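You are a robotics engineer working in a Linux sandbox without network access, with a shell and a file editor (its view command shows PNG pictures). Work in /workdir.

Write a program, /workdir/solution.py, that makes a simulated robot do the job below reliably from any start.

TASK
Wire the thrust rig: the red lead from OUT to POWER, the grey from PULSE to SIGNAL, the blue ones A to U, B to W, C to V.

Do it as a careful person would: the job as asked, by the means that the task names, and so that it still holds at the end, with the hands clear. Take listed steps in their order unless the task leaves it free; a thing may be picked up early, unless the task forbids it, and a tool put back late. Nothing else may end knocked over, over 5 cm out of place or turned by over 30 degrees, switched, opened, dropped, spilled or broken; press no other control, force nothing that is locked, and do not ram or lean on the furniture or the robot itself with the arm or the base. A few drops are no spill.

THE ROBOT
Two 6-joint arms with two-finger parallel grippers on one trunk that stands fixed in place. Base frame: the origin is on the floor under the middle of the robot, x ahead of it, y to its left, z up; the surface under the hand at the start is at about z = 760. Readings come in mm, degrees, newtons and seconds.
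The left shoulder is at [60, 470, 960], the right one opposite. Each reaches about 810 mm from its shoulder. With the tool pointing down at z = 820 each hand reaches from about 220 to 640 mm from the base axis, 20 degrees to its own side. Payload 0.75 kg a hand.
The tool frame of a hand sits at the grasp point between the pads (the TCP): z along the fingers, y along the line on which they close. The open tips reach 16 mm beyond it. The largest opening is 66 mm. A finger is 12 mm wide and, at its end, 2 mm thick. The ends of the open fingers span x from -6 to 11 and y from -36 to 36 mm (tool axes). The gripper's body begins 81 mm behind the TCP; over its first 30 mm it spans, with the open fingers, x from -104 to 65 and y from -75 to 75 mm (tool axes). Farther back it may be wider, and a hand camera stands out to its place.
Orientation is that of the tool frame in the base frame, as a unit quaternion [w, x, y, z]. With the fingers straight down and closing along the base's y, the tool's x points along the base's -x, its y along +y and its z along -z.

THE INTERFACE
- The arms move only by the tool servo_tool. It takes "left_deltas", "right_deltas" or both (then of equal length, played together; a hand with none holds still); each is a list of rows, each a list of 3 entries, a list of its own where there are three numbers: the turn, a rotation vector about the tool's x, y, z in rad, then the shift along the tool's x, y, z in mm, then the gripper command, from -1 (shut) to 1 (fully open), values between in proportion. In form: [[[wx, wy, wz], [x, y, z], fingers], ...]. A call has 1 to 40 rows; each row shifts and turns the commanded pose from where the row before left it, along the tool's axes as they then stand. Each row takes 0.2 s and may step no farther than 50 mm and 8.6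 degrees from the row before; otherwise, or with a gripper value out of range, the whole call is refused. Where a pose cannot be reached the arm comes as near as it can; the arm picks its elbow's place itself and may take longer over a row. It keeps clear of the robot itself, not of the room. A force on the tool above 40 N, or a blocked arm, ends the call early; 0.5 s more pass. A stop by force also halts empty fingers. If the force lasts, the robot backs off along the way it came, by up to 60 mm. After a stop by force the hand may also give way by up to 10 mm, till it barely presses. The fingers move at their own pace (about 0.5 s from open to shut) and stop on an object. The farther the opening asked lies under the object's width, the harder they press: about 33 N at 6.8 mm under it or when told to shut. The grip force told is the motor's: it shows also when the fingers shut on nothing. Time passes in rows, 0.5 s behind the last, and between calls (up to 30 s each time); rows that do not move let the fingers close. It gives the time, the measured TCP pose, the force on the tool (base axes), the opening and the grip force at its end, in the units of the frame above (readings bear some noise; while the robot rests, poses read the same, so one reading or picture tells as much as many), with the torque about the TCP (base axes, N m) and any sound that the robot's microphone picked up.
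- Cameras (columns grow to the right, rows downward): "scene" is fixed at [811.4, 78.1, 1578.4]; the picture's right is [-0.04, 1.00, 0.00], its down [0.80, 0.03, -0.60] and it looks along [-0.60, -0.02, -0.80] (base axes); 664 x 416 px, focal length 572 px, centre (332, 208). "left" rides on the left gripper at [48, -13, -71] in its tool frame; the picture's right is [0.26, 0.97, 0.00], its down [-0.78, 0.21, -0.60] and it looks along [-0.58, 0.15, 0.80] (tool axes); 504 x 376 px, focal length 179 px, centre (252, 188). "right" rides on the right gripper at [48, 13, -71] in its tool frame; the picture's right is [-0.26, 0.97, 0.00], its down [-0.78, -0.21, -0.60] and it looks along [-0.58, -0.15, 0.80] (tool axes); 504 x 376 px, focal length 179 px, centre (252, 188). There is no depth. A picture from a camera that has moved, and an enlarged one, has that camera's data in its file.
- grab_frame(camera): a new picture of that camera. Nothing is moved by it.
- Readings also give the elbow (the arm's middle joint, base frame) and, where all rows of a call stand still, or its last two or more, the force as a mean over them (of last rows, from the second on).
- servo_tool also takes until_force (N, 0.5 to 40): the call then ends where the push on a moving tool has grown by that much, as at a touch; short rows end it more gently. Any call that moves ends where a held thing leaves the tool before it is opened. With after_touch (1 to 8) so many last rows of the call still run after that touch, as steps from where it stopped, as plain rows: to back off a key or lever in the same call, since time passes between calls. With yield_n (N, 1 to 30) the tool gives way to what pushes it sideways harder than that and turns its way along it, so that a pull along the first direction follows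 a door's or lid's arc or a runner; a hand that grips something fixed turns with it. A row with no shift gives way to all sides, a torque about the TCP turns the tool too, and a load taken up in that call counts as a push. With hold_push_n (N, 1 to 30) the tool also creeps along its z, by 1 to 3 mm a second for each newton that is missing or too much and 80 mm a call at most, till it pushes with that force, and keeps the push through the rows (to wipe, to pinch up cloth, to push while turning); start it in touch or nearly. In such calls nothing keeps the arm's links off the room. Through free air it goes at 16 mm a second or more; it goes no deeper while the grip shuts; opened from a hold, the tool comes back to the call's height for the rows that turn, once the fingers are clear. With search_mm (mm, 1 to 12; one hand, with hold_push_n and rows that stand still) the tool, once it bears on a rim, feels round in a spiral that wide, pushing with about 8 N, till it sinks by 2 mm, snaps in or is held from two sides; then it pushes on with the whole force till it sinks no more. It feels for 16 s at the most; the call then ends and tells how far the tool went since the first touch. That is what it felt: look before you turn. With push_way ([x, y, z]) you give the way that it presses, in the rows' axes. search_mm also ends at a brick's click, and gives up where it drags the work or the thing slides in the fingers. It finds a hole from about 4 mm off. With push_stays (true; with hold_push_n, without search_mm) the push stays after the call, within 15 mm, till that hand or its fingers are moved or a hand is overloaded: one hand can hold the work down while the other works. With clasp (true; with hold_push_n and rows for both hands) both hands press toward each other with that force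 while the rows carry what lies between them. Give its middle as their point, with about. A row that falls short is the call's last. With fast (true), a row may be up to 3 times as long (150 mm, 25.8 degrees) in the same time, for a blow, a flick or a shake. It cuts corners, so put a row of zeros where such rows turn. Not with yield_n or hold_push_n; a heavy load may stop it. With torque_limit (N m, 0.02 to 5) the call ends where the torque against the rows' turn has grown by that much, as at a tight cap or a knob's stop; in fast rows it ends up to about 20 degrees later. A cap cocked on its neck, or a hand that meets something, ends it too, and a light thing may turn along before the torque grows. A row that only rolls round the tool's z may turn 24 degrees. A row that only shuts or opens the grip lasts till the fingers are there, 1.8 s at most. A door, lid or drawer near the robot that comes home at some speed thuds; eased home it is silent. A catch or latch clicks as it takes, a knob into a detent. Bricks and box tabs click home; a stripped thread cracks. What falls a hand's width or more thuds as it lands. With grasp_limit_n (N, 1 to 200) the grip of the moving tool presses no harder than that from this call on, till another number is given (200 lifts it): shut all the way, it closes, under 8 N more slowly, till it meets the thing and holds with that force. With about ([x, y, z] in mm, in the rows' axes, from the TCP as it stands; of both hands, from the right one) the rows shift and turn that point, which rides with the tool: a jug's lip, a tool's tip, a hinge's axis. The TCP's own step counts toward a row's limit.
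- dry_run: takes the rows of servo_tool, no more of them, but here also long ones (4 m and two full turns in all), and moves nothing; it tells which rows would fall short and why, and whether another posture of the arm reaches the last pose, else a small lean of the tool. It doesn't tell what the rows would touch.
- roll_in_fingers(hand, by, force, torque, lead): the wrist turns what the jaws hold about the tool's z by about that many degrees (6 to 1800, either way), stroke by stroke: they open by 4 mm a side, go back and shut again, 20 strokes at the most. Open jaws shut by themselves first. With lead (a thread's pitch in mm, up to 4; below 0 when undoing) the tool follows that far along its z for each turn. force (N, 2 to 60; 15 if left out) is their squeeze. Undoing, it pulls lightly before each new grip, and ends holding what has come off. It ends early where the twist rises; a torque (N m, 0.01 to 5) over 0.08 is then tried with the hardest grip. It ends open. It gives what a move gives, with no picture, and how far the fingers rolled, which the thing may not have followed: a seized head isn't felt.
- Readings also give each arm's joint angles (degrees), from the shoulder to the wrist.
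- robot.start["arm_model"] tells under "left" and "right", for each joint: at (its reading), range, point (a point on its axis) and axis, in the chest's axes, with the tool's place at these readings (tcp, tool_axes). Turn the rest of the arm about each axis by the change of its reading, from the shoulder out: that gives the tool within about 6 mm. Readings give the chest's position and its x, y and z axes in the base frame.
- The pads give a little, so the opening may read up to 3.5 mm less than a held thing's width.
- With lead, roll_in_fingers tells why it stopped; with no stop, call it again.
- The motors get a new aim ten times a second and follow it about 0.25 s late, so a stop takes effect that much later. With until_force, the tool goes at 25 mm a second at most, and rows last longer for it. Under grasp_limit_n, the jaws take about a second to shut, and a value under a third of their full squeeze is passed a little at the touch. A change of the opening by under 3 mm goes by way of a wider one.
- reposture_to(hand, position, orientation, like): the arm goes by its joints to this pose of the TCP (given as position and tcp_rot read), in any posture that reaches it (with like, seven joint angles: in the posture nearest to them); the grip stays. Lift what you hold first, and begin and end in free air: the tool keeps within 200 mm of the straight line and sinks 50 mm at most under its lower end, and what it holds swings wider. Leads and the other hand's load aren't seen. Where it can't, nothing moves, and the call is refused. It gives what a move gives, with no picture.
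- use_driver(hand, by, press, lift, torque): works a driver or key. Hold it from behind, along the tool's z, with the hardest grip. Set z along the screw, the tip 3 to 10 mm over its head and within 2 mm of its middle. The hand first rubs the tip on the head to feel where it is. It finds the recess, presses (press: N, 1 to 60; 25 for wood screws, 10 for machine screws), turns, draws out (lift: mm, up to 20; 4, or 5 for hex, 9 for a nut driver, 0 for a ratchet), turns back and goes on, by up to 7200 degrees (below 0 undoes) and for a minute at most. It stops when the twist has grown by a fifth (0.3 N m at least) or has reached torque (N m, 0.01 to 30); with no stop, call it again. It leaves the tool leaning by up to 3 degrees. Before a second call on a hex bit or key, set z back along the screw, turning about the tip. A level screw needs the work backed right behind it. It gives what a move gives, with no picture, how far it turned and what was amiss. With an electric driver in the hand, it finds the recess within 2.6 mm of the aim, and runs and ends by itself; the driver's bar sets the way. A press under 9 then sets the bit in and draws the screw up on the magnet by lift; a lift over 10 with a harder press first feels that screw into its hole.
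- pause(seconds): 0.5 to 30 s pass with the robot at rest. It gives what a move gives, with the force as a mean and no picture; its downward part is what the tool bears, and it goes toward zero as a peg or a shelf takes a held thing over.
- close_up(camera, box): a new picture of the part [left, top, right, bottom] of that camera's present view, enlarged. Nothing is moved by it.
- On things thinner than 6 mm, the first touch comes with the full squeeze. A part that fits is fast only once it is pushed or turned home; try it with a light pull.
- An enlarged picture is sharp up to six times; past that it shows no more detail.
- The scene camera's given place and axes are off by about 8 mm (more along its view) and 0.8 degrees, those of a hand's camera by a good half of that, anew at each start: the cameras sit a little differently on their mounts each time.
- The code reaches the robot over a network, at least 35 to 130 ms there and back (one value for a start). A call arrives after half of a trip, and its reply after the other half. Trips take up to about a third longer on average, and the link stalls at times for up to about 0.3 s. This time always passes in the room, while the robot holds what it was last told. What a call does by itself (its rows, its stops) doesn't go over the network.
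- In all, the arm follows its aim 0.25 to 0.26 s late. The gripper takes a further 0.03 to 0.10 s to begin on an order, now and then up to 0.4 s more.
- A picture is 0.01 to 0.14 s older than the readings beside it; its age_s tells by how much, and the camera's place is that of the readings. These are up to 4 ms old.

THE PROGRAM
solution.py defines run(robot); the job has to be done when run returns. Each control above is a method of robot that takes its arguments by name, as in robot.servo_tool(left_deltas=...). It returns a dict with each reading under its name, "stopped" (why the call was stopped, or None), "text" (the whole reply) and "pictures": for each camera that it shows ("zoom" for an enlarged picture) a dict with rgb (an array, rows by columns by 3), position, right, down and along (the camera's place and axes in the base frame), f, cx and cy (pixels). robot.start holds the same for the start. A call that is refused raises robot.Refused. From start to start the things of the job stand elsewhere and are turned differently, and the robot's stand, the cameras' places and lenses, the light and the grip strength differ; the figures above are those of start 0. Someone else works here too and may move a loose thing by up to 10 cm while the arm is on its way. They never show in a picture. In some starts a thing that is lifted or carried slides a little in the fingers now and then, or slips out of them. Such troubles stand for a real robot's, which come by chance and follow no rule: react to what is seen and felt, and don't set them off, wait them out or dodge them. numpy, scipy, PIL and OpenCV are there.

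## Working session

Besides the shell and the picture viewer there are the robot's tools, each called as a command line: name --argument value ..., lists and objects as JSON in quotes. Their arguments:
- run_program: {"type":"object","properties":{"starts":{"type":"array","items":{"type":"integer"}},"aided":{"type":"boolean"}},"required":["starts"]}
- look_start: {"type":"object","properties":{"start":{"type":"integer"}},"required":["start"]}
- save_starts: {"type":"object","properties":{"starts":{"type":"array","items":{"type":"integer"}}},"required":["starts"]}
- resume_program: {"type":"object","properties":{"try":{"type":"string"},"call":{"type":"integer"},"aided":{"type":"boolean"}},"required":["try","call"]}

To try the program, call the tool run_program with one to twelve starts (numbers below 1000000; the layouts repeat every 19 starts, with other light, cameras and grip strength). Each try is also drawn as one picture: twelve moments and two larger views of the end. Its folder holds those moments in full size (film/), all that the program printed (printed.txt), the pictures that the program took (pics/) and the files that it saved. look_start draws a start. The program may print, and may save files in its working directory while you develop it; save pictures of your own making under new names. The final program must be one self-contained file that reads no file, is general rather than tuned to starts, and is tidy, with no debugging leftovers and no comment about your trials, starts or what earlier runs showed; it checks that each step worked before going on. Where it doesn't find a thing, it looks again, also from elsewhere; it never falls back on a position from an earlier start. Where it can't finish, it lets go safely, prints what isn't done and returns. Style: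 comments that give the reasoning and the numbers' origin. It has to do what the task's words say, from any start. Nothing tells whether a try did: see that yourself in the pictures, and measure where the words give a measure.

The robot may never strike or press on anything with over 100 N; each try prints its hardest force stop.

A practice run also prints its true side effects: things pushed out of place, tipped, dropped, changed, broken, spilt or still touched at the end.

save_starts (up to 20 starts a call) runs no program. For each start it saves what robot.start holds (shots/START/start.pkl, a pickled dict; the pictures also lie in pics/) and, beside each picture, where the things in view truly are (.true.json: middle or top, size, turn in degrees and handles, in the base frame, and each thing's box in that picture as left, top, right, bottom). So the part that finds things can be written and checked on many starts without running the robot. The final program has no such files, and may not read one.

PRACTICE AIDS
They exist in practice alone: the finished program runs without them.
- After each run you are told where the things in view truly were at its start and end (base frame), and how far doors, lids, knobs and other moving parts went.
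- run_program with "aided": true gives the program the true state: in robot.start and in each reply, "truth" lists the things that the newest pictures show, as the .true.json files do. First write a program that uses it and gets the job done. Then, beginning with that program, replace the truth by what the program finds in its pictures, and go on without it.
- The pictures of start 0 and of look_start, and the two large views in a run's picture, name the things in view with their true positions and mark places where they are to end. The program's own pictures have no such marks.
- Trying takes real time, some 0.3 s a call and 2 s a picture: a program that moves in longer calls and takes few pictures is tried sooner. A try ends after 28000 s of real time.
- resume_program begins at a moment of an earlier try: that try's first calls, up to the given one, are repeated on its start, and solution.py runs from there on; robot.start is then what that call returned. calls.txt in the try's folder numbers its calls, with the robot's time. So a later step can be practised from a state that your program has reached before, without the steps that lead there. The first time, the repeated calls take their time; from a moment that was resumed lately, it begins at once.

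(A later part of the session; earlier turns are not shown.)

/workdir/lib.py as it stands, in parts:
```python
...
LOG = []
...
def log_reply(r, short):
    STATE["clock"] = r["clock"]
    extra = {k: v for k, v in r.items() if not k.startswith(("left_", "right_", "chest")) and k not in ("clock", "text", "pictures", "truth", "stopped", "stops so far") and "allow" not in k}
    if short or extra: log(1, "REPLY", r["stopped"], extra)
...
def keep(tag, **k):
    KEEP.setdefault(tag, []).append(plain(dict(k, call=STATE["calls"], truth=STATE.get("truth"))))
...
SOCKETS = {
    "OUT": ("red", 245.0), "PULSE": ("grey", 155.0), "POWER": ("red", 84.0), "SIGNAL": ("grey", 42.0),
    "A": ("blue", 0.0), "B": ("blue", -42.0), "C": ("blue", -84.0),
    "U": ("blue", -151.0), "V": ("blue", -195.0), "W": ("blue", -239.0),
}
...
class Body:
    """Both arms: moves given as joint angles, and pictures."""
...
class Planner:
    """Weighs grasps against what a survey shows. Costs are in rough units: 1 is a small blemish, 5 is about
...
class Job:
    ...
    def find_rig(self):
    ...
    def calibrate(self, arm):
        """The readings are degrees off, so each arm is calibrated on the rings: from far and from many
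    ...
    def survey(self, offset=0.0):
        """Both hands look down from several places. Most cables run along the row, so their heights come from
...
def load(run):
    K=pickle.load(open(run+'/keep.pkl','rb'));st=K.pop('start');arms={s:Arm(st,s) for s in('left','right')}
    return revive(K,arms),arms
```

run_program --starts '[49,50,51,52,53,54,55,56,57,58,59,60]'

```text
start 49: the program ran to its end; ended at 1346 s after 1001 calls; force stops 0; side effects: none; picture: runs/021_start49/film.png
truly, at the start (base frame, mm): red rig lead middle [440.0, 274.0, 762.0]; red rig plug middle [407.0, 369.0, 766.0], turned -92.0 degrees; red rig plug middle [442.0, 380.0, 766.0], turned 91.0 degrees; grey rig lead middle [369.0, 254.0, 762.0]; grey rig plug middle [323.0, 358.0, 766.0], turned 102.0 degrees; grey rig plug middle [370.0, 354.0, 766.0], turned -161.0 degrees; blue rig lead middle [386.0, 50.0, 762.0]; blue rig plug middle [324.0, 135.0, 766.0], turned 98.0 degrees; blue rig plug middle [360.0, 152.0, 766.0], turned 130.0 degrees; blue rig lead middle [312.0, -79.0, 762.0]; blue rig plug middle [321.0, 26.0, 766.0], turned 58.0 degrees; blue rig plug middle [359.0, 16.0, 766.0], turned 87.0 degrees; blue rig lead middle [348.0, -170.0, 763.0]; blue rig plug middle [324.0, -67.0, 767.0], turned -88.0 degrees; blue rig plug middle [364.0, -66.0, 766.0], turned 121.0 degrees; transmitter bind button middle [674.0, 207.0, 802.0], slid to -0.0 (shut 0.0, open 2.0)
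truly, at the end (base frame, mm): red rig lead middle [369.0, 254.0, 780.0]; red rig plug middle [461.0, 335.0, 797.0], turned -150.0 degrees; red rig plug middle [461.0, 174.0, 797.0], turned 179.0 degrees; grey rig lead middle [363.0, 189.0, 779.0]; grey rig plug middle [464.0, 245.0, 796.0], turned 114.0 degrees; grey rig plug middle [464.0, 132.0, 796.0], turned 100.0 degrees; blue rig lead middle [367.0, 14.0, 779.0]; blue rig plug middle [463.0, 90.0, 796.0], turned -113.0 degrees; blue rig plug middle [462.0, -61.0, 796.0], turned 92.0 degrees; blue rig lead middle [374.0, -49.0, 780.0]; blue rig plug middle [462.0, 48.0, 796.0], turned 91.0 degrees; blue rig plug middle [463.0, -149.0, 796.0], turned -93.0 degrees; blue rig lead middle [363.0, -50.0, 779.0]; blue rig plug middle [462.0, 6.0, 796.0], turned 90.0 degrees; blue rig plug middle [462.0, -105.0, 796.0], turned -120.0 degrees; motor arm middle [383.0, -454.0, 754.0], turned 2.0 degrees
truly, parts that move: transmitter bind button slides from 0 (shut) to 2 (open) mm: -0 at the start, -0 to -0 on the way, -0 at the end; fourth motor turns from 0 (shut) to 360 (open) degrees: 0 at the start, 0 to 0 on the way, 0 at the end
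All five leads are wired.

start 50: the program ran to its end; ended at 1414 s after 1061 calls; force stops 0; side effects: none; picture: runs/021_start50/film.png
truly, at the start (base frame, mm): red rig lead middle [367.0, 164.0, 762.0]; red rig plug middle [390.0, 265.0, 766.0], turned 86.0 degrees; red rig plug middle [426.0, 249.0, 766.0], turned 54.0 degrees; grey rig lead middle [246.0, 69.0, 762.0]; grey rig plug middle [249.0, 175.0, 766.0], turned 61.0 degrees; grey rig plug middle [288.0, 167.0, 766.0], turned 89.0 degrees; blue rig lead middle [314.0, -167.0, 762.0]; blue rig plug middle [350.0, -68.0, 766.0], turned 44.0 degrees; blue rig plug middle [384.0, -88.0, 766.0], turned 72.0 degrees; blue rig lead middle [387.0, -327.0, 762.0]; blue rig plug middle [346.0, -230.0, 766.0], turned 99.0 degrees; blue rig plug middle [385.0, -221.0, 766.0], turned 106.0 degrees; blue rig lead middle [304.0, -301.0, 762.0]; blue rig plug middle [256.0, -207.0, 766.0], turned 91.0 degrees; blue rig plug middle [295.0, -196.0, 766.0], turned 118.0 degrees; transmitter bind button middle [624.0, 7.0, 802.0], slid to -0.0 (shut 0.0, open 2.0)
truly, at the end (base frame, mm): red rig lead middle [318.0, 56.0, 778.0]; red rig plug middle [410.0, 135.0, 796.0], turned -128.0 degrees; red rig plug middle [411.0, -25.0, 796.0], turned -88.0 degrees; grey rig lead middle [313.0, -12.0, 779.0]; grey rig plug middle [414.0, 45.0, 796.0], turned 143.0 degrees; grey rig plug middle [413.0, -68.0, 796.0], turned -90.0 degrees; blue rig lead middle [318.0, -183.0, 778.0]; blue rig plug middle [413.0, -110.0, 796.0], turned 83.0 degrees; blue rig plug middle [413.0, -261.0, 796.0], turned 131.0 degrees; blue rig lead middle [312.0, -249.0, 781.0]; blue rig plug middle [413.0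, -194.0, 796.0], turned -122.0 degrees; blue rig plug middle [412.0, -305.0, 796.0], turned 78.0 degrees; blue rig lead middle [324.0, -251.0, 779.0]; blue rig plug middle [412.0, -152.0, 796.0], turned 24.0 degrees; blue rig plug middle [413.0, -349.0, 796.0], turned -76.0 degrees; yellow fuse middle [291.0, 652.0, 776.0], turned -85.0 degrees
truly, parts that move: transmitter bind button slides from 0 (shut) to 2 (open) mm: -0 at the start, -0 to -0 on the way, -0 at the end; fourth motor turns from 0 (shut) to 360 (open) degrees: 0 at the start, 0 to 0 on the way, 0 at the end
All five leads are wired.

start 51: the program ran to its end; ended at 1241 s after 927 calls; force stops 1, the hardest at 40 N; side effects: none; picture: runs/021_start51/film.png
truly, at the start (base frame, mm): red rig lead middle [410.0, 221.0, 763.0]; red rig plug middle [409.0, 292.0, 766.0], turned 121.0 degrees; red rig plug middle [443.0, 313.0, 766.0], turned 68.0 degrees; grey rig lead middle [308.0, 81.0, 762.0]; grey rig plug middle [263.0, 174.0, 766.0], turned 112.0 degrees; grey rig plug middle [300.0, 189.0, 766.0], turned 114.0 degrees; blue rig lead middle [386.0, -80.0, 762.0]; blue rig plug middle [337.0, 12.0, 766.0], turned 113.0 degrees; blue rig plug middle [375.0, 26.0, 766.0], turned 112.0 degrees; blue rig lead middle [324.0, -203.0, 767.0]; blue rig plug middle [273.0, -110.0, 766.0], turned 113.0 degrees; blue rig plug middle [312.0, -105.0, 766.0], turned 27.0 degrees; blue rig lead middle [269.0, -283.0, 762.0]; blue rig plug middle [287.0, -179.0, 766.0], turned 57.0 degrees; blue rig plug middle [325.0, -193.0, 766.0], turned 14.0 degrees; fourth propeller nut middle [555.0, 328.0, 869.0], turned -90.0 degrees
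truly, at the end (base frame, mm): red rig lead middle [319.0, 19.0, 763.0]; red rig plug middle [264.0, 79.0, 766.0], turned 45.0 degrees; red rig plug middle [346.0, 119.0, 766.0], turned 60.0 degrees; grey rig lead middle [312.0, 44.0, 783.0]; grey rig plug middle [413.0, 95.0, 796.0], turned -134.0 degrees; grey rig plug middle [413.0, -18.0, 796.0], turned -91.0 degrees; blue rig lead middle [317.0, -133.0, 779.0]; blue rig plug middle [413.0, -60.0, 796.0], turned 102.0 degrees; blue rig plug middle [412.0, -211.0, 796.0], turned -127.0 degrees; blue rig lead middle [315.0, -212.0, 782.0]; blue rig plug middle [412.0, -144.0, 796.0], turned -114.0 degrees; blue rig plug middle [412.0, -255.0, 796.0], turned -173.0 degrees; blue rig lead middle [324.0, -200.0, 781.0]; blue rig plug middle [413.0, -102.0, 796.0], turned 143.0 degrees; blue rig plug middle [412.0, -299.0, 796.0], turned 120.0 degrees; motor arm middle [333.0, -604.0, 754.0], turned 2.0 degrees
truly, parts that move: transmitter bind button slides from 0 (shut) to 2 (open) mm: -0 at the start, -0 to -0 on the way, -0 at the end; fourth motor turns from 0 (shut) to 360 (open) degrees: 0 at the start, 0 to 0 on the way, 0 at the end
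Not wired: OUT to POWER. Last trouble: a move ended early: right hand out of reach, approached as far as the arm can.

start 52: the program ran to its end; ended at 1350 s after 1001 calls; force stops 1, the hardest at 40 N; side effects: none; picture: runs/021_start52/film.png
truly, at the start (base frame, mm): red rig lead middle [542.0, 258.0, 811.0]; red rig plug middle [498.0, 307.0, 766.0], turned 86.0 degrees; red rig plug middle [535.0, 322.0, 766.0], turned 155.0 degrees; grey rig lead middle [421.0, 173.0, 762.0]; grey rig plug middle [356.0, 257.0, 766.0], turned 102.0 degrees; grey rig plug middle [392.0, 275.0, 766.0], turned 129.0 degrees; blue rig lead middle [448.0, -101.0, 762.0]; blue rig plug middle [389.0, -26.0, 766.0], turned 162.0 degrees; blue rig plug middle [425.0, -9.0, 766.0], turned 75.0 degrees; blue rig lead middle [474.0, -254.0, 762.0]; blue rig plug middle [444.0, -152.0, 766.0], turned 74.0 degrees; blue rig plug middle [484.0, -149.0, 766.0], turned 134.0 degrees; blue rig lead middle [343.0, -237.0, 762.0]; blue rig plug middle [367.0, -134.0, 766.0], turned 35.0 degrees; blue rig plug middle [404.0, -151.0, 766.0], turned 56.0 degrees; motor arm middle [433.0, -554.0, 754.0], turned 2.0 degrees
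truly, at the end (base frame, mm): red rig lead middle [490.0, 39.0, 776.0]; red rig plug middle [430.0, 107.0, 767.0], turned 69.0 degrees; red rig plug middle [409.0, 71.0, 767.0], turned 99.0 degrees; grey rig lead middle [413.0, 89.0, 779.0]; grey rig plug middle [513.0, 145.0, 796.0], turned -149.0 degrees; grey rig plug middle [514.0, 32.0, 796.0], turned -91.0 degrees; blue rig lead middle [421.0, -82.0, 782.0]; blue rig plug middle [511.0, -10.0, 796.0], turned 93.0 degrees; blue rig plug middle [512.0, -161.0, 796.0], turned 105.0 degrees; blue rig lead middle [413.0, -150.0, 779.0]; blue rig plug middle [512.0, -94.0, 796.0], turned 93.0 degrees; blue rig plug middle [513.0, -205.0, 796.0], turned 180.0 degrees; blue rig lead middle [424.0, -150.0, 779.0]; blue rig plug middle [512.0, -52.0, 796.0], turned 91.0 degrees; blue rig plug middle [513.0, -249.0, 796.0], turned 134.0 degrees; motor arm middle [433.0, -554.0, 754.0], turned 2.0 degrees
truly, parts that move: fourth motor turns from 0 (shut) to 360 (open) degrees: 0 at the start, 0 to 0 on the way, 0 at the end; transmitter bind button slides from 0 (shut) to 2 (open) mm: -0 at the start, -0 to -0 on the way, -0 at the end
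Not wired: OUT to POWER. Last trouble: the left wrist is at its limit.

start 53: the program ran to its end; ended at 1343 s after 1099 calls; force stops 0; side effects: none; picture: runs/021_start53/film.png
truly, at the start (base frame, mm): red rig lead middle [398.0, 187.0, 763.0]; red rig plug middle [413.0, 260.0, 767.0], turned -77.0 degrees; grey rig lead middle [280.0, 78.0, 762.0]; grey rig plug middle [260.0, 174.0, 766.0], turned 88.0 degrees; grey rig plug middle [300.0, 170.0, 766.0], turned 41.0 degrees; blue rig lead middle [239.0, -71.0, 762.0]; blue rig plug middle [281.0, 26.0, 766.0], turned 55.0 degrees; blue rig plug middle [314.0, 4.0, 766.0], turned -5.0 degrees; blue rig lead middle [389.0, -296.0, 762.0]; blue rig plug middle [347.0, -201.0, 766.0], turned 103.0 degrees; blue rig plug middle [385.0, -190.0, 766.0], turned 108.0 degrees; blue rig lead middle [276.0, -278.0, 762.0]; blue rig plug middle [250.0, -176.0, 766.0], turned 78.0 degrees; blue rig plug middle [290.0, -174.0, 766.0], turned 105.0 degrees; transmitter bind button middle [624.0, 57.0, 802.0], slid to -0.0 (shut 0.0, open 2.0); sponge middle [575.0, -75.0, 769.0]
truly, at the end (base frame, mm): red rig lead middle [336.0, 124.0, 779.0]; red rig plug middle [411.0, 185.0, 796.0], turned -93.0 degrees; red rig plug middle [411.0, 24.0, 797.0], turned -110.0 degrees; grey rig lead middle [319.0, 33.0, 778.0]; grey rig plug middle [414.0, 95.0, 796.0], turned 122.0 degrees; grey rig plug middle [414.0, -18.0, 796.0], turned -90.0 degrees; blue rig lead middle [317.0, -136.0, 778.0]; blue rig plug middle [413.0, -60.0, 796.0], turned 177.0 degrees; blue rig plug middle [412.0, -211.0, 796.0], turned -116.0 degrees; blue rig lead middle [313.0, -196.0, 780.0]; blue rig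 plug middle [413.0, -144.0, 796.0], turned 121.0 degrees; blue rig plug middle [412.0, -255.0, 796.0], turned 122.0 degrees; blue rig lead middle [324.0, -200.0, 781.0]; blue rig plug middle [413.0, -102.0, 796.0], turned 93.0 degrees; blue rig plug middle [413.0, -299.0, 796.0], turned 177.0 degrees; motor arm middle [333.0, -604.0, 754.0], turned 2.0 degrees
truly, parts that move: transmitter bind button slides from 0 (shut) to 2 (open) mm: -0 at the start, -0 to -0 on the way, -0 at the end; fourth motor turns from 0 (shut) to 360 (open) degrees: 0 at the start, 0 to 0 on the way, 0 at the end
All five leads are wired.

start 54: the program did not end by itself; ended at 1021 s after 801 calls; force stops 0; side effects: none; picture: runs/021_start54/film.png
truly, at the start (base frame, mm): red rig lead middle [398.0, 153.0, 762.0]; red rig plug middle [400.0, 257.0, 766.0], turned 97.0 degrees; red rig plug middle [439.0, 248.0, 766.0], turned 66.0 degrees; grey rig lead middle [330.0, 133.0, 762.0]; grey rig plug middle [317.0, 239.0, 766.0], turned 83.0 degrees; grey rig plug middle [357.0, 237.0, 766.0], turned 90.0 degrees; blue rig lead middle [377.0, -41.0, 762.0]; blue rig plug middle [349.0, 62.0, 766.0], turned 109.0 degrees; blue rig plug middle [389.0, 62.0, 766.0], turned 92.0 degrees; blue rig lead middle [450.0, -235.0, 762.0]; blue rig plug middle [390.0, -149.0, 766.0], turned 112.0 degrees; blue rig plug middle [426.0, -131.0, 766.0], turned 118.0 degrees; blue rig lead middle [331.0, -109.0, 762.0]; blue rig plug middle [306.0, -7.0, 766.0], turned 77.0 degrees; blue rig plug middle [346.0, -5.0, 766.0], turned 74.0 degrees; sponge middle [625.0, 25.0, 769.0]
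truly, at the end (base frame, mm): red rig lead middle [368.0, 205.0, 780.0]; red rig plug middle [461.0, 285.0, 797.0], turned 171.0 degrees; red rig plug middle [461.0, 124.0, 796.0], turned 171.0 degrees; grey rig lead middle [363.0, 140.0, 779.0]; grey rig plug middle [463.0, 195.0, 796.0], turned -109.0 degrees; grey rig plug middle [464.0, 82.0, 796.0], turned 149.0 degrees; blue rig lead middle [367.0, -39.0, 778.0]; blue rig plug middle [462.0, 40.0, 796.0], turned 91.0 degrees; blue rig plug middle [463.0, -111.0, 796.0], turned 152.0 degrees; blue rig lead middle [363.0, -99.0, 779.0]; blue rig plug middle [463.0, -44.0, 796.0], turned 93.0 degrees; blue rig plug middle [462.0, -155.0, 796.0], turned 130.0 degrees; blue rig lead middle [374.0, -100.0, 780.0]; blue rig plug middle [462.0, -199.0, 796.0], turned -118.0 degrees; sponge middle [625.0, 25.0, 769.0]; transmitter bind button middle [674.0, 157.0, 802.0], slid to -0.0 (shut 0.0, open 2.0)
truly, parts that move: transmitter bind button slides from 0 (shut) to 2 (open) mm: -0 at the start, -0 to -0 on the way, -0 at the end; fourth motor turns from 0 (shut) to 360 (open) degrees: 0 at the start, 0 to 0 on the way, 0 at the end

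start 55: the program ran to its end; ended at 1106 s after 889 calls; force stops 0; side effects: none; picture: runs/021_start55/film.png
truly, at the start (base frame, mm): red rig lead middle [454.0, 233.0, 763.0]; red rig plug middle [456.0, 312.0, 767.0], turned -72.0 degrees; red rig plug middle [494.0, 324.0, 766.0], turned -2.0 degrees; grey rig lead middle [322.0, 227.0, 762.0]; grey rig plug middle [303.0, 331.0, 766.0], turned 74.0 degrees; grey rig plug middle [343.0, 331.0, 766.0], turned 102.0 degrees; blue rig lead middle [379.0, -120.0, 762.0]; blue rig plug middle [398.0, -30.0, 766.0], turned 113.0 degrees; blue rig plug middle [438.0, -31.0, 766.0], turned 71.0 degrees; blue rig lead middle [442.0, -231.0, 762.0]; blue rig plug middle [395.0, -143.0, 766.0], turned 139.0 degrees; blue rig plug middle [430.0, -124.0, 766.0], turned 133.0 degrees; blue rig lead middle [333.0, -290.0, 762.0]; blue rig plug middle [302.0, -189.0, 766.0], turned 79.0 degrees; blue rig plug middle [342.0, -185.0, 766.0], turned 104.0 degrees; sponge middle [625.0, -25.0, 769.0]
truly, at the end (base frame, mm): red rig lead middle [384.0, 172.0, 781.0]; red rig plug middle [461.0, 235.0, 797.0], turned -179.0 degrees; red rig plug middle [461.0, 74.0, 797.0], turned -170.0 degrees; grey rig lead middle [363.0, 89.0, 779.0]; grey rig plug middle [464.0, 145.0, 796.0], turned -131.0 degrees; grey rig plug middle [464.0, 32.0, 796.0], turned -91.0 degrees; blue rig lead middle [370.0, -75.0, 778.0]; blue rig plug middle [462.0, -10.0, 796.0], turned 92.0 degrees; blue rig plug middle [462.0, -161.0, 796.0], turned 4.0 degrees; blue rig lead middle [364.0, -140.0, 780.0]; blue rig plug middle [462.0, -94.0, 796.0], turned 145.0 degrees; blue rig plug middle [463.0, -205.0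, 796.0], turned -146.0 degrees; blue rig lead middle [375.0, -149.0, 780.0]; blue rig plug middle [463.0, -52.0, 796.0], turned 90.0 degrees; blue rig plug middle [463.0, -249.0, 796.0], turned 147.0 degrees; motor arm middle [383.0, -554.0, 754.0], turned 2.0 degrees
truly, parts that move: fourth motor turns from 0 (shut) to 360 (open) degrees: 0 at the start, 0 to 0 on the way, 0 at the end; transmitter bind button slides from 0 (shut) to 2 (open) mm: -0 at the start, -0 to -0 on the way, -0 at the end
All five leads are wired.

start 56: the program ran to its end; ended at 1211 s after 1048 calls; force stops 0; side effects: none; picture: runs/021_start56/film.png
truly, at the start (base frame, mm): red rig lead middle [426.0, 241.0, 762.0]; red rig plug middle [406.0, 343.0, 766.0], turned 109.0 degrees; red rig plug middle [446.0, 343.0, 766.0], turned 78.0 degrees; grey rig lead middle [319.0, 184.0, 762.0]; grey rig plug middle [305.0, 290.0, 766.0], turned 72.0 degrees; grey rig plug middle [345.0, 288.0, 766.0], turned 99.0 degrees; blue rig lead middle [430.0, -110.0, 762.0]; blue rig plug middle [379.0, -17.0, 766.0], turned 93.0 degrees; blue rig plug middle [417.0, -5.0, 766.0], turned 120.0 degrees; blue rig lead middle [375.0, -283.0, 762.0]; blue rig plug middle [396.0, -179.0, 766.0], turned 52.0 degrees; blue rig plug middle [433.0, -195.0, 766.0], turned 73.0 degrees; blue rig lead middle [331.0, -218.0, 762.0]; blue rig plug middle [313.0, -114.0, 766.0], turned 73.0 degrees; blue rig plug middle [353.0, -114.0, 766.0], turned 97.0 degrees
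truly, at the end (base frame, mm): red rig lead middle [369.0, 154.0, 780.0]; red rig plug middle [461.0, 235.0, 796.0], turned -165.0 degrees; red rig plug middle [461.0, 74.0, 797.0], turned -174.0 degrees; grey rig lead middle [356.0, 105.0, 771.0]; grey rig plug middle [463.0, 145.0, 796.0], turned -121.0 degrees; grey rig plug middle [451.0, 35.0, 766.0], turned 97.0 degrees; blue rig lead middle [367.0, -84.0, 779.0]; blue rig plug middle [462.0, -10.0, 796.0], turned 90.0 degrees; blue rig plug middle [462.0, -161.0, 796.0], turned 93.0 degrees; blue rig lead middle [363.0, -150.0, 780.0]; blue rig plug middle [462.0, -94.0, 796.0], turned -139.0 degrees; blue rig plug middle [462.0, -205.0, 796.0], turned 155.0 degrees; blue rig lead middle [374.0, -150.0, 781.0]; blue rig plug middle [462.0, -52.0, 796.0], turned 92.0 degrees; blue rig plug middle [463.0, -249.0, 796.0], turned 141.0 degrees; motor arm middle [383.0, -554.0, 754.0], turned 2.0 degrees
truly, parts that move: transmitter bind button slides from 0 (shut) to 2 (open) mm: -0 at the start, -0 to -0 on the way, -0 at the end; fourth motor turns from 0 (shut) to 360 (open) degrees: 0 at the start, 0 to 0 on the way, 0 at the end
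Not wired: PULSE to SIGNAL. Last trouble: it is not clear which plug is meant for SIGNAL.

start 57: the program ran to its end; ended at 1154 s after 936 calls; force stops 0; side effects: none; picture: runs/021_start57/film.png
truly, at the start (base frame, mm): red rig lead middle [377.0, 275.0, 762.0]; red rig plug middle [346.0, 374.0, 766.0], turned 116.0 degrees; red rig plug middle [385.0, 379.0, 766.0], turned 84.0 degrees; grey rig lead middle [315.0, 238.0, 762.0]; grey rig plug middle [262.0, 330.0, 766.0], turned 94.0 degrees; grey rig plug middle [300.0, 343.0, 766.0], turned 121.0 degrees; blue rig lead middle [336.0, 7.0, 762.0]; blue rig plug middle [278.0, 95.0, 766.0], turned 97.0 degrees; blue rig plug middle [315.0, 111.0, 766.0], turned 125.0 degrees; blue rig lead middle [395.0, -219.0, 762.0]; blue rig plug middle [356.0, -124.0, 766.0], turned 82.0 degrees; blue rig plug middle [380.0, -114.0, 766.0], turned 126.0 degrees; blue rig lead middle [315.0, -192.0, 762.0]; blue rig plug middle [256.0, -101.0, 766.0], turned 105.0 degrees; blue rig plug middle [295.0, -92.0, 766.0], turned -155.0 degrees; sponge middle [575.0, 25.0, 769.0]
truly, at the end (base frame, mm): red rig lead middle [318.0, 204.0, 780.0]; red rig plug middle [411.0, 285.0, 796.0], turned 161.0 degrees; red rig plug middle [411.0, 124.0, 797.0], turned -169.0 degrees; grey rig lead middle [313.0, 140.0, 779.0]; grey rig plug middle [414.0, 195.0, 796.0], turned -143.0 degrees; grey rig plug middle [414.0, 82.0, 796.0], turned -163.0 degrees; blue rig lead middle [317.0, -35.0, 778.0]; blue rig plug middle [412.0, 40.0, 796.0], turned -90.0 degrees; blue rig plug middle [412.0, -111.0, 796.0], turned 118.0 degrees; blue rig lead middle [311.0, -99.0, 792.0]; blue rig plug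 middle [412.0, -44.0, 796.0], turned 96.0 degrees; blue rig plug middle [412.0, -155.0, 796.0], turned 130.0 degrees; blue rig lead middle [324.0, -100.0, 781.0]; blue rig plug middle [412.0, -2.0, 796.0], turned 91.0 degrees; blue rig plug middle [412.0, -199.0, 796.0], turned -151.0 degrees; motor arm middle [333.0, -504.0, 754.0], turned 2.0 degrees
truly, parts that move: transmitter bind button slides from 0 (shut) to 2 (open) mm: -0 at the start, -0 to -0 on the way, -0 at the end; fourth motor turns from 0 (shut) to 360 (open) degrees: 0 at the start, 0 to 0 on the way, 0 at the end
All five leads are wired.

start 58: the program ran to its end; ended at 1201 s after 937 calls; force stops 0; side effects: none; picture: runs/021_start58/film.png
truly, at the start (base frame, mm): red rig lead middle [453.0, 235.0, 762.0]; red rig plug middle [429.0, 325.0, 766.0], turned 127.0 degrees; red rig plug middle [466.0, 340.0, 766.0], turned 64.0 degrees; grey rig lead middle [351.0, 248.0, 762.0]; grey rig plug middle [327.0, 351.0, 766.0], turned 77.0 degrees; grey rig plug middle [367.0, 353.0, 766.0], turned 104.0 degrees; blue rig lead middle [369.0, -82.0, 762.0]; blue rig plug middle [342.0, 20.0, 766.0], turned 78.0 degrees; blue rig plug middle [382.0, 23.0, 766.0], turned 106.0 degrees; blue rig lead middle [436.0, -269.0, 762.0]; blue rig plug middle [398.0, -171.0, 766.0], turned 84.0 degrees; blue rig plug middle [438.0, -164.0, 766.0], turned 112.0 degrees; blue rig lead middle [310.0, -231.0, 762.0]; blue rig plug middle [297.0, -127.0, 766.0], turned 71.0 degrees; blue rig plug middle [337.0, -129.0, 766.0], turned 99.0 degrees; sponge middle [625.0, -25.0, 769.0]
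truly, at the end (base frame, mm): red rig lead middle [372.0, 167.0, 779.0]; red rig plug middle [461.0, 235.0, 796.0], turned -147.0 degrees; red rig plug middle [461.0, 74.0, 796.0], turned -106.0 degrees; grey rig lead middle [363.0, 88.0, 779.0]; grey rig plug middle [464.0, 145.0, 796.0], turned -103.0 degrees; grey rig plug middle [464.0, 32.0, 796.0], turned -93.0 degrees; blue rig lead middle [367.0, -85.0, 779.0]; blue rig plug middle [462.0, -10.0, 796.0], turned 90.0 degrees; blue rig plug middle [463.0, -161.0, 796.0], turned 152.0 degrees; blue rig lead middle [362.0, -148.0, 785.0]; blue rig plug middle [462.0, -94.0, 796.0], turned -91.0 degrees; blue rig plug middle [462.0, -205.0, 796.0], turned 149.0 degrees; blue rig lead middle [373.0, -151.0, 787.0]; blue rig plug middle [462.0, -52.0, 796.0], turned 91.0 degrees; blue rig plug middle [462.0, -249.0, 796.0], turned -117.0 degrees; motor arm middle [383.0, -554.0, 754.0], turned 2.0 degrees
truly, parts that move: transmitter bind button slides from 0 (shut) to 2 (open) mm: -0 at the start, -0 to -0 on the way, -0 at the end; fourth motor turns from 0 (shut) to 360 (open) degrees: 0 at the start, 0 to 0 on the way, 0 at the end
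All five leads are wired.

start 59: the program ran to its end; ended at 1331 s after 995 calls; force stops 0; side effects: none; picture: runs/021_start59/film.png
truly, at the start (base frame, mm): red rig lead middle [440.0, 233.0, 762.0]; red rig plug middle [449.0, 323.0, 766.0], turned 109.0 degrees; red rig plug middle [489.0, 325.0, 766.0], turned 23.0 degrees; grey rig lead middle [291.0, 156.0, 762.0]; grey rig plug middle [308.0, 262.0, 766.0], turned 34.0 degrees; grey rig plug middle [345.0, 248.0, 766.0], turned 63.0 degrees; blue rig lead middle [340.0, -88.0, 762.0]; blue rig plug middle [319.0, 15.0, 766.0], turned 76.0 degrees; blue rig plug middle [359.0, 15.0, 766.0], turned 103.0 degrees; blue rig lead middle [419.0, -248.0, 762.0]; blue rig plug middle [402.0, -144.0, 766.0], turned 73.0 degrees; blue rig plug middle [442.0, -145.0, 766.0], turned 101.0 degrees; blue rig lead middle [319.0, -154.0, 763.0]; blue rig plug middle [306.0, -49.0, 766.0], turned 16.0 degrees; blue rig plug middle [346.0, -52.0, 766.0], turned -70.0 degrees; fourth propeller nut middle [605.0, 378.0, 869.0], turned -90.0 degrees
truly, at the end (base frame, mm): red rig lead middle [374.0, 168.0, 782.0]; red rig plug middle [461.0, 235.0, 796.0], turned 134.0 degrees; red rig plug middle [461.0, 74.0, 797.0], turned -105.0 degrees; grey rig lead middle [364.0, 90.0, 778.0]; grey rig plug middle [464.0, 145.0, 796.0], turned 165.0 degrees; grey rig plug middle [464.0, 32.0, 796.0], turned -91.0 degrees; blue rig lead middle [367.0, -84.0, 778.0]; blue rig plug middle [462.0, -10.0, 796.0], turned 90.0 degrees; blue rig plug middle [462.0, -161.0, 796.0], turned 138.0 degrees; blue rig lead middle [361.0, -151.0, 789.0]; blue rig plug middle [462.0, -94.0, 796.0], turned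 -154.0 degrees; blue rig plug middle [462.0, -205.0, 796.0], turned 119.0 degrees; blue rig lead middle [374.0, -149.0, 780.0]; blue rig plug middle [463.0, -52.0, 796.0], turned 92.0 degrees; blue rig plug middle [462.0, -249.0, 796.0], turned 91.0 degrees; motor arm middle [383.0, -554.0, 754.0], turned 2.0 degrees
truly, parts that move: transmitter bind button slides from 0 (shut) to 2 (open) mm: -0 at the start, -0 to -0 on the way, -0 at the end; fourth motor turns from 0 (shut) to 360 (open) degrees: 0 at the start, 0 to 0 on the way, 0 at the end
All five leads are wired.

start 60: the program ran to its end; ended at 1317 s after 1009 calls; force stops 0; side effects: none; picture: runs/021_start60/film.png
truly, at the start (base frame, mm): red rig lead middle [428.0, 234.0, 762.0]; red rig plug middle [451.0, 331.0, 766.0], turned 77.0 degrees; red rig plug middle [490.0, 320.0, 766.0], turned -5.0 degrees; grey rig lead middle [326.0, 179.0, 762.0]; grey rig plug middle [302.0, 283.0, 766.0], turned 77.0 degrees; grey rig plug middle [342.0, 285.0, 766.0], turned 104.0 degrees; blue rig lead middle [407.0, -106.0, 762.0]; blue rig plug middle [384.0, -12.0, 766.0], turned 74.0 degrees; blue rig plug middle [424.0, -9.0, 766.0], turned 33.0 degrees; blue rig lead middle [441.0, -265.0, 762.0]; blue rig plug middle [397.0, -169.0, 766.0], turned 70.0 degrees; blue rig plug middle [435.0, -160.0, 766.0], turned 144.0 degrees; blue rig lead middle [352.0, -188.0, 762.0]; blue rig plug middle [311.0, -90.0, 766.0], turned 84.0 degrees; blue rig plug middle [351.0, -82.0, 766.0], turned -15.0 degrees; fourth propeller nut middle [605.0, 378.0, 869.0], turned -90.0 degrees
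truly, at the end (base frame, mm): red rig lead middle [371.0, 162.0, 779.0]; red rig plug middle [461.0, 235.0, 796.0], turned 151.0 degrees; red rig plug middle [461.0, 74.0, 796.0], turned 171.0 degrees; grey rig lead middle [363.0, 89.0, 779.0]; grey rig plug middle [464.0, 145.0, 796.0], turned -162.0 degrees; grey rig plug middle [464.0, 32.0, 796.0], turned -90.0 degrees; blue rig lead middle [371.0, -80.0, 779.0]; blue rig plug middle [463.0, -10.0, 796.0], turned 91.0 degrees; blue rig plug middle [462.0, -161.0, 796.0], turned 124.0 degrees; blue rig lead middle [363.0, -151.0, 779.0]; blue rig plug middle [462.0, -94.0, 796.0], turned 100.0 degrees; blue rig plug middle [463.0, -205.0, 796.0], turned -171.0 degrees; blue rig lead middle [374.0, -150.0, 779.0]; blue rig plug middle [462.0, -52.0, 796.0], turned 91.0 degrees; blue rig plug middle [462.0, -249.0, 796.0], turned 123.0 degrees; motor arm middle [383.0, -554.0, 754.0], turned 2.0 degrees
truly, parts that move: transmitter bind button slides from 0 (shut) to 2 (open) mm: -0 at the start, -0 to -0 on the way, -0 at the end; fourth motor turns from 0 (shut) to 360 (open) degrees: 0 at the start, 0 to 0 on the way, 0 at the end
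All five leads are wired.
```

```bash
cd /workdir; ls runs/021_start54; tail -5 runs/021_start54/calls.txt | cut -c1-300; cat runs/021_start54/printed.txt | tail; python3 lg.py '021_start4*' '021_start5[0-3]' '021_start5[5-9]' '021_start6*'
```

```text
calls.txt
film
film.png
pics
printed.txt
solution.py
797 1020.8 s servo_tool
798 1020.9 s close_up
799 1021.0 s close_up
800 1021.1 s close_up
801 1021.2 s close_up
021_start49 82:lay-PULSE 119:tow-C 155:tow-Bc1 <164 the fingers closed to 0.0 mm, which is not o> 189:tow-B 225:tow-A 261:tow-OUTc2 297:OUT(-104,184)+ 349:POWER(-47,174)+ 401:SIGNAL(-169,348)+ 452:PULSE(-95,257)c1+ 503:U(-75,-49)+ 555:A(-134,-37)+ 605:B(-157,-270)+ 656:W(-82,-224)+ 708:tow-C 744:C(-176,-290)+ 797:V(-80,-290)+ {875 PUSH W -0.95 right 0} {885 PULLED W 4 11.14 pop} {913 LOST W} 913:HARD-W(-21,-229)5/7/22 913:W(-21,-229)c5 <924 the fingers closed to 13.7 mm, which is not > 949:HARD-W(-20,-227)9/11/26 949:W(-20,-227)c9+ END 1346s real 2831 

021_start50 82:lay-PULSE 119:tow-B 155:tow-OUT 191:tow-Cc2 227:OUT(-121,184)+ 276:POWER(-50,178)+try4 380:SIGNAL(-154,336)+try1 445:PULSE(-93,255)c2+ 495:A(-112,-129)c1+ 546:U(-60,-87)+ 597:B(-159,-270)+try1 659:W(-77,-198)+ 711:tow-C 747:C(-90,-319)+ 798:V(-79,-281)+try2 {898 PUSH U 0.19 right 0} {909 PULLED U 8 15.44 pop} {937 LOST U} 937:U(-21,-142)c2 <946 row 11 (right hand): the held thing left the> 974:HARD-U(-20,-129)16/17/10 1009:U(-98,-172)c3+ END 1414s real 3098 

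021_start51 82:tow-B 118:tow-C 154:tow-A 190:lay-PULSE 227:tow-OUT 263:OUT(-143,142)c2 <270 the left wrist is at its limit> 298:OUT(-144,141)c2 <305 the left wrist is at its limit> 333:OUT(-145,139)c2 <340 the left wrist is at its limit> 368:OUT(-145,139)c2 <375 the left wrist is at its limit> 403:OUT(-146,135)c2 <410 the left wrist is at its limit> 438:OUT(-146,137)c2 <445 the left wrist is at its limit> {448 GIVEN UP [('OUT', 'POWER')]} 473:SIGNAL(-164,339) <498 row 10 (left hand): FORCE>+ 526:PULSE(-93,258)+ 577:A(-128,-49)+ 628:U(-62,-72)+ 681:B(-177,-275)+ 732:W(-88,-235)+ 785:tow-C <794 right hand out of reach, approached as far a> 822:C(-99,-305)c1+ 873:V(-73,-292)+ END 1241s real 2824 

021_start52 82:lay-PULSE 119:tow-B 155:tow-C 191:tow-A 227:HARD-POWER(16,327)inf/9/inf 265:tow-OUT 301:tow-OUT 337:OUT(-83,110)c1 <344 the left wrist is at its limit> 372:OUT(-83,112)c1 <379 the left wrist is at its limit> 407:OUT(-82,112)c1 <414 the left wrist is at its limit> 442:OUT(-83,111)c1 <449 the left wrist is at its limit> 477:OUT(-82,113)c1 <484 the left wrist is at its limit> 512:OUT(-82,113)c1 <519 the left wrist is at its limit> {522 GIVEN UP [('OUT', 'POWER')]} 547:SIGNAL(-161,342)+ 598:PULSE(-92,248)+ 651:A(-144,-76) <677 row 12 (right hand): FORCE>+ 705:U(-76,-69)+ 757:B(-183,-282)+ 811:W(-89,-234)+ 863:tow-C 899:C(-99,-316)+ 950:V(-77,-281)+ END 1350s real 2978 

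021_start53 <82 a red plug unseen> 107:tow-B 143:tow-C 179:tow-A <215 a red plug unseen> 240:lay-PULSE 277:tow-OUT 313:OUT(-123,153)c1+ 363:POWER(-63,179) <461 the plug does not go in> 490:POWER(-86,88)+ 541:SIGNAL(-140,371)+ 593:PULSE(-118,248)c2+ 643:U(-95,-44)+ 694:A(-145,-35)+ 744:B(-171,-281)+ 794:W(-80,-233)+ 845:tow-C 881:C(-91,-322)+ 932:V(-82,-280)+ {1008 PUSH POWER -0.81 left -7} {1020 PULLED POWER 6 15.14 pop} {1048 LOST POWER} 1048:POWER(-30,119)c4+ END 1343s real 3018 

021_start55 82:lay-PULSE 119:tow-B 155:tow-C 191:tow-OUT 227:POWER(-47,151)c1+ 278:OUT(-61,187)+ 328:SIGNAL(-161,341)+ 380:PULSE(-90,269)c2+ 432:U(-31,-26)c2+ 483:A(-75,-28)+ 535:B(-169,-284)+ 587:W(-84,-229)+ 637:tow-C 673:C(-96,-320)+ 724:V(-85,-282)+ {799 PUSH V -0.50 right 0} {809 PULLED V 8 11.77 pop} {837 LOST V} 837:V(-31,-181)c3+ END 1106s real 2553 

021_start56 82:lay-PULSE 119:tow-C 155:tow-B 191:tow-Ac2 227:tow-OUT 263:OUT(-97,191)+ 314:POWER(-36,183)+ 365:SIGNAL(-161,341)+ 417:PULSE(-93,258)c1+ 468:A(-116,-54)+ 520:U(-50,-61)c1+ 572:B(-174,-280)+ 623:W(-85,-235)+try1 689:tow-C 725:C(-104,-306)+ 776:V(-81,-274)+ {852 PUSH SIGNAL -0.78 left -14} {861 PULLED SIGNAL 4 9.93 pop} {889 LOST SIGNAL} 889:SIGNAL(-25,46)c4 <891 the grey plug is not where it was> <916 unclear SIGNAL>* 966:SIGNAL(-25,46)c4 <968 the grey plug is not where it was> 993:SIGNAL(-22,45)c4 <997 the grey plug is not where it was> <1022 unclear SIGNAL> {1022 GIVEN UP [('PULSE', 'SIGNAL')]} END 1211s real 2814 

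021_start57 82:tow-B 118:tow-A 154:lay-PULSE 191:tow-OUT 227:tow-C 263:OUT(-105,188)+ 313:POWER(-39,183)+try1 375:SIGNAL(-163,340)+ 427:PULSE(-90,256)c2+ 479:A(-139,-49)+ 530:U(-44,-51)+ 582:B(-154,-270)+ 633:W(-79,-234)+ 685:tow-C 721:C(-92,-317)+ 771:V(-76,-287)+ {846 PUSH U -0.37 right 0} {856 PULLED U 4 10.24 pop} {884 LOST U} 884:U(-23,-144)c2+ END 1154s real 2633 

021_start58 82:tow-B 118:tow-C 154:tow-A 190:lay-PULSE 227:tow-OUT 263:OUT(-92,180)+ 313:POWER(-55,179)+ 364:SIGNAL(-164,341)+try1 427:PULSE(-88,276)+ 477:A(-141,-45)+ 530:U(-51,-58)+ 581:B(-174,-286)+ 631:W(-80,-231)+ 682:C(-69,-291)+ 735:HARD-V(-32,-257)inf/inf/6 770:V(-64,-183)c1+ {846 PUSH SIGNAL -2.07 left -14} {858 PULLED SIGNAL 8 18.69 pop} {886 LOST SIGNAL} 886:SIGNAL(-28,41)c2+ END 1201s real 2861 

021_start59 82:lay-PULSE 119:tow-B 155:tow-OUT 191:tow-C 227:OUT(-102,173)+ 278:POWER(-55,174)+try1 340:SIGNAL(-155,337)+try1 402:HARD-PULSE(-89,254)6/3/3 437:PULSE(-35,208)c1+ {487 PUSH PULSE -2.73 left 0} 529:A(-141,-126)+ 581:U(-63,-85)+ 632:B(-175,-273)+ 683:W(-86,-200)+ 738:tow-C 774:C(-97,-312)+ 825:V(-75,-295)+ {903 PUSH U -1.79 right 0} {913 PULLED U 8 10.35 pop} {941 LOST U} 941:U(-29,-141)c2+ END 1331s real 2935 

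021_start60 82:lay-PULSE 119:tow-B 155:tow-C 191:tow-A 227:tow-OUT 263:OUT(-104,181)+ 314:POWER(-47,176)+try5 428:SIGNAL(-162,339)+try1 491:PULSE(-89,265)c1+ 543:A(-126,-74)+ 594:U(-69,-79)+ 645:B(-166,-276)+ 699:W(-77,-236)+ 750:tow-C 786:C(-98,-311)+ 837:V(-79,-294)+ {915 PUSH PULSE -0.28 left 0} {928 PULLED PULSE 8 17.73 pop} {956 LOST PULSE} 956:PULSE(-31,160)+ END 1317s real 3081 
```

```bash
cd /workdir && tail -32 runs/021_start54/calls.txt | awk '{printf "%s:%s ",$1,substr($4,1,2)}'; echo; ls runs/021_start54/pics | wc -l; ls runs/021_start54/pics | head -8; ls -la --time-style=full-iso runs/021_start54/pics | tail -3; ls -la --time-style=full-iso runs/021_start54 runs/021_start55 | cut -c24-; cat runs/021_start54/pics/$(ls runs/021_start54/pics | grep json | tail -1); free -g; df -h /workdir | tail -1
```

```text
770:cl 771:cl 772:se 773:cl 774:cl 775:cl 776:cl 777:se 778:cl 779:cl 780:cl 781:cl 782:se 783:cl 784:cl 785:cl 786:cl 787:se 788:cl 789:cl 790:cl 791:cl 792:se 793:cl 794:cl 795:cl 796:cl 797:se 798:cl 799:cl 800:cl 801:cl 
828
000_left.json
000_left.png
000_right.json
000_right.png
000_scene.json
000_scene.png
002_left.json
002_left.png
-rw-r--r-- 1 agent agent 288681 1970-01-01 00:00:00.000000000 +0000 854_zoom.png
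-rw-r--r-- 1 agent agent    195 1970-01-01 00:00:00.000000000 +0000 855_zoom.json
-rw-r--r-- 1 agent agent 295702 1970-01-01 00:00:00.000000000 +0000 855_zoom.png


ent    4096 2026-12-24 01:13:11.182464028 +0000 .
ent    4096 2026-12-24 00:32:53.898572585 +0000 ..
ent   17433 1970-01-01 00:00:00.000000000 +0000 calls.txt
ent    4096 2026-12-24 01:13:06.126464255 +0000 film
ent 1656518 1970-01-01 00:00:00.000000000 +0000 film.png
ent   36864 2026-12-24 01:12:00.776217382 +0000 pics
ent       0 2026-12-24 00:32:50.051533694 +0000 printed.txt
ent  121572 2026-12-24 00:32:49.486307239 +0000 solution.py



ent     4096 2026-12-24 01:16:35.110454870 +0000 .
ent     4096 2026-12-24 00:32:53.898572585 +0000 ..
ent    19430 1970-01-01 00:00:00.000000000 +0000 calls.txt
ent     4096 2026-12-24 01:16:29.414455125 +0000 film
ent  1673473 1970-01-01 00:00:00.000000000 +0000 film.png
ent 40045817 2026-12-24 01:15:28.066457881 +0000 keep.pkl
ent    65601 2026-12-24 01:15:28.012900745 +0000 log.txt
ent    36864 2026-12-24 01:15:06.933630295 +0000 pics
ent       26 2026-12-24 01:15:28.010457883 +0000 printed.txt
ent   121572 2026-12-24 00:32:53.903932213 +0000 solution.py
{"position": [368.9, -103.5, 1048.4], "right": [0.082, 0.9915, -0.1016], "down": [0.9564, -0.0496, 0.2878], "along": [0.2803, -0.1208, -0.9523], "f": 358.8, "cx": 0.0, "cy": 376.0, "age_s": 0.05}               total        used        free      shared  buff/cache   available
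Mem:               3           0           3           0           0           3
Swap:              0           0           0
/dev/vda        252G   11G   71G  13% /
```

```bash
cd /workdir && ls runs/021_start54/pics | grep png | head -36 | tr '\n' ' '; ls shots | head -30 | tr '\n' ' '; cat > rp.py <<'E'
"""replay calibration + a survey from a run's pics folder (no keep.pkl)"""
from lib import *
import glob,json,sys
from PIL import Image
def pic(f):
    d=json.load(open(f[:-3]+'json'));d['rgb']=np.array(Image.open(f).convert('RGB'));return d
def replay(run,start):
    files=sorted(glob.glob(run+'/pics/*.png'),key=lambda f:int(f.split('/')[-1].split('_')[0]))[3:]
    class R:
        k=0
        def nxt(s):s.k+=1;return pic(files[s.k-1])
        def grab_frame(s,camera):return {'pictures':{camera:s.nxt()}}
        def close_up(s,camera,box):return {'pictures':{'zoom':s.nxt()}}
    r=R();r.start=pickle.load(open('shots/%d/start.pkl'%start,'rb'))
    def move(s,goals,*a,**k):
        for arm,g in goals.items():arm.q=np.atleast_2d(g)[-1].copy();arm.width=arm.opening
    def grip(s,arm,o):arm.opening=arm.width=o
    Body.move=move;Body.grip=grip
    j=Job(r);j.find_rig()
    for a in j.arms:j.calibrate(a)
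    return j,r,files
E
```

```text
000_left.png 000_right.png 000_scene.png 002_left.png 003_right.png 006_zoom.png 008_zoom.png 011_zoom.png 013_zoom.png 016_zoom.png 018_zoom.png 021_zoom.png 023_zoom.png 026_zoom.png 028_zoom.png 033_zoom.png 036_zoom.png 039_zoom.png 041_zoom.png 044_zoom.png 046_zoom.png 049_zoom.png 051_zoom.png 054_zoom.png 056_zoom.png 059_zoom.png 061_zoom.png 066_zoom.png 069_zoom.png 072_zoom.png 073_zoom.png 074_zoom.png 075_zoom.png 077_zoom.png 078_zoom.png 079_zoom.png 0 1 10 11 12 13 14 15 16 17 18 2 3 4 5 6 7 8 9 
```

save_starts --starts '[54]'

```text
shots/54: start.pkl, pics/000_scene.true.json, pics/000_right.true.json, pics/000_left.true.json
```

```bash
cd /workdir && cat > /tmp/t.py <<'E'
import sys;sys.path.insert(0,'/workdir')
import faulthandler,resource;faulthandler.enable()
from rp import *
j,r,files=replay('runs/021_start54',54);print(j.rig.state,r.k)
j.room.filled=set(SOCKETS)
for back in (40,20):
    r.k=len(files)-back;t=time.time();S=j.survey();print(LOG[-1][1],time.time()-t,resource.getrusage(0).ru_maxrss/1e3)
P=Planner(j.room,S,[]);print(list(SOCKETS)[int(abs(j.rig.state[0])*100)%10])
E
python3 /tmp/t.py
```

```text
[476.47  37.53 795.01  -0.01] 26
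[0 0s] SURVEY m239 rOUT(-13,244,36.7|-1 s0.61 L311/23) rPOWER(-13,84,36.0|0 s0.66 L311/23) gPULSE(-13,155,36.1|0 s0.63 L313/29) gSIGNAL(-12,42,35.5|0 s0.60 L313/29) bA(-13,0,35.4|0 s0.69 L312/27) bB(-13,-41,35.4|0 s0.60 L315/19) bC(-13,-83,35.7|0 s0.76 L312/32) bU(-13,-150,34.6|0 s0.72 L312/27) bV(-14,-194,35.6|0 s0.71 L312/32) bW(-13,-238,35.8|0 s0.76 L315/19) 13.25377368927002 609.492
[0 0s] SURVEY m235 rOUT(-13,245,36.7|0 s0.60 L311/25) rPOWER(-13,84,35.8|0 s0.65 L311/25) gPULSE(-13,155,36.1|0 s0.71 L312/21) gSIGNAL(-12,42,35.2|0 s0.67 L312/21) bA(-13,0,35.4|0 s0.75 L312/29) bB(-14,-42,35.4|0 s0.64 L314/19) bC(-13,-84,35.7|0 s0.80 L314/34) bU(-13,-150,35.1|0 s0.71 L312/29) bV(-13,-195,35.7|0 s0.73 L314/34) bW(-13,-239,35.5|0 s0.75 L314/19) 13.37351655960083 635.46
C
```

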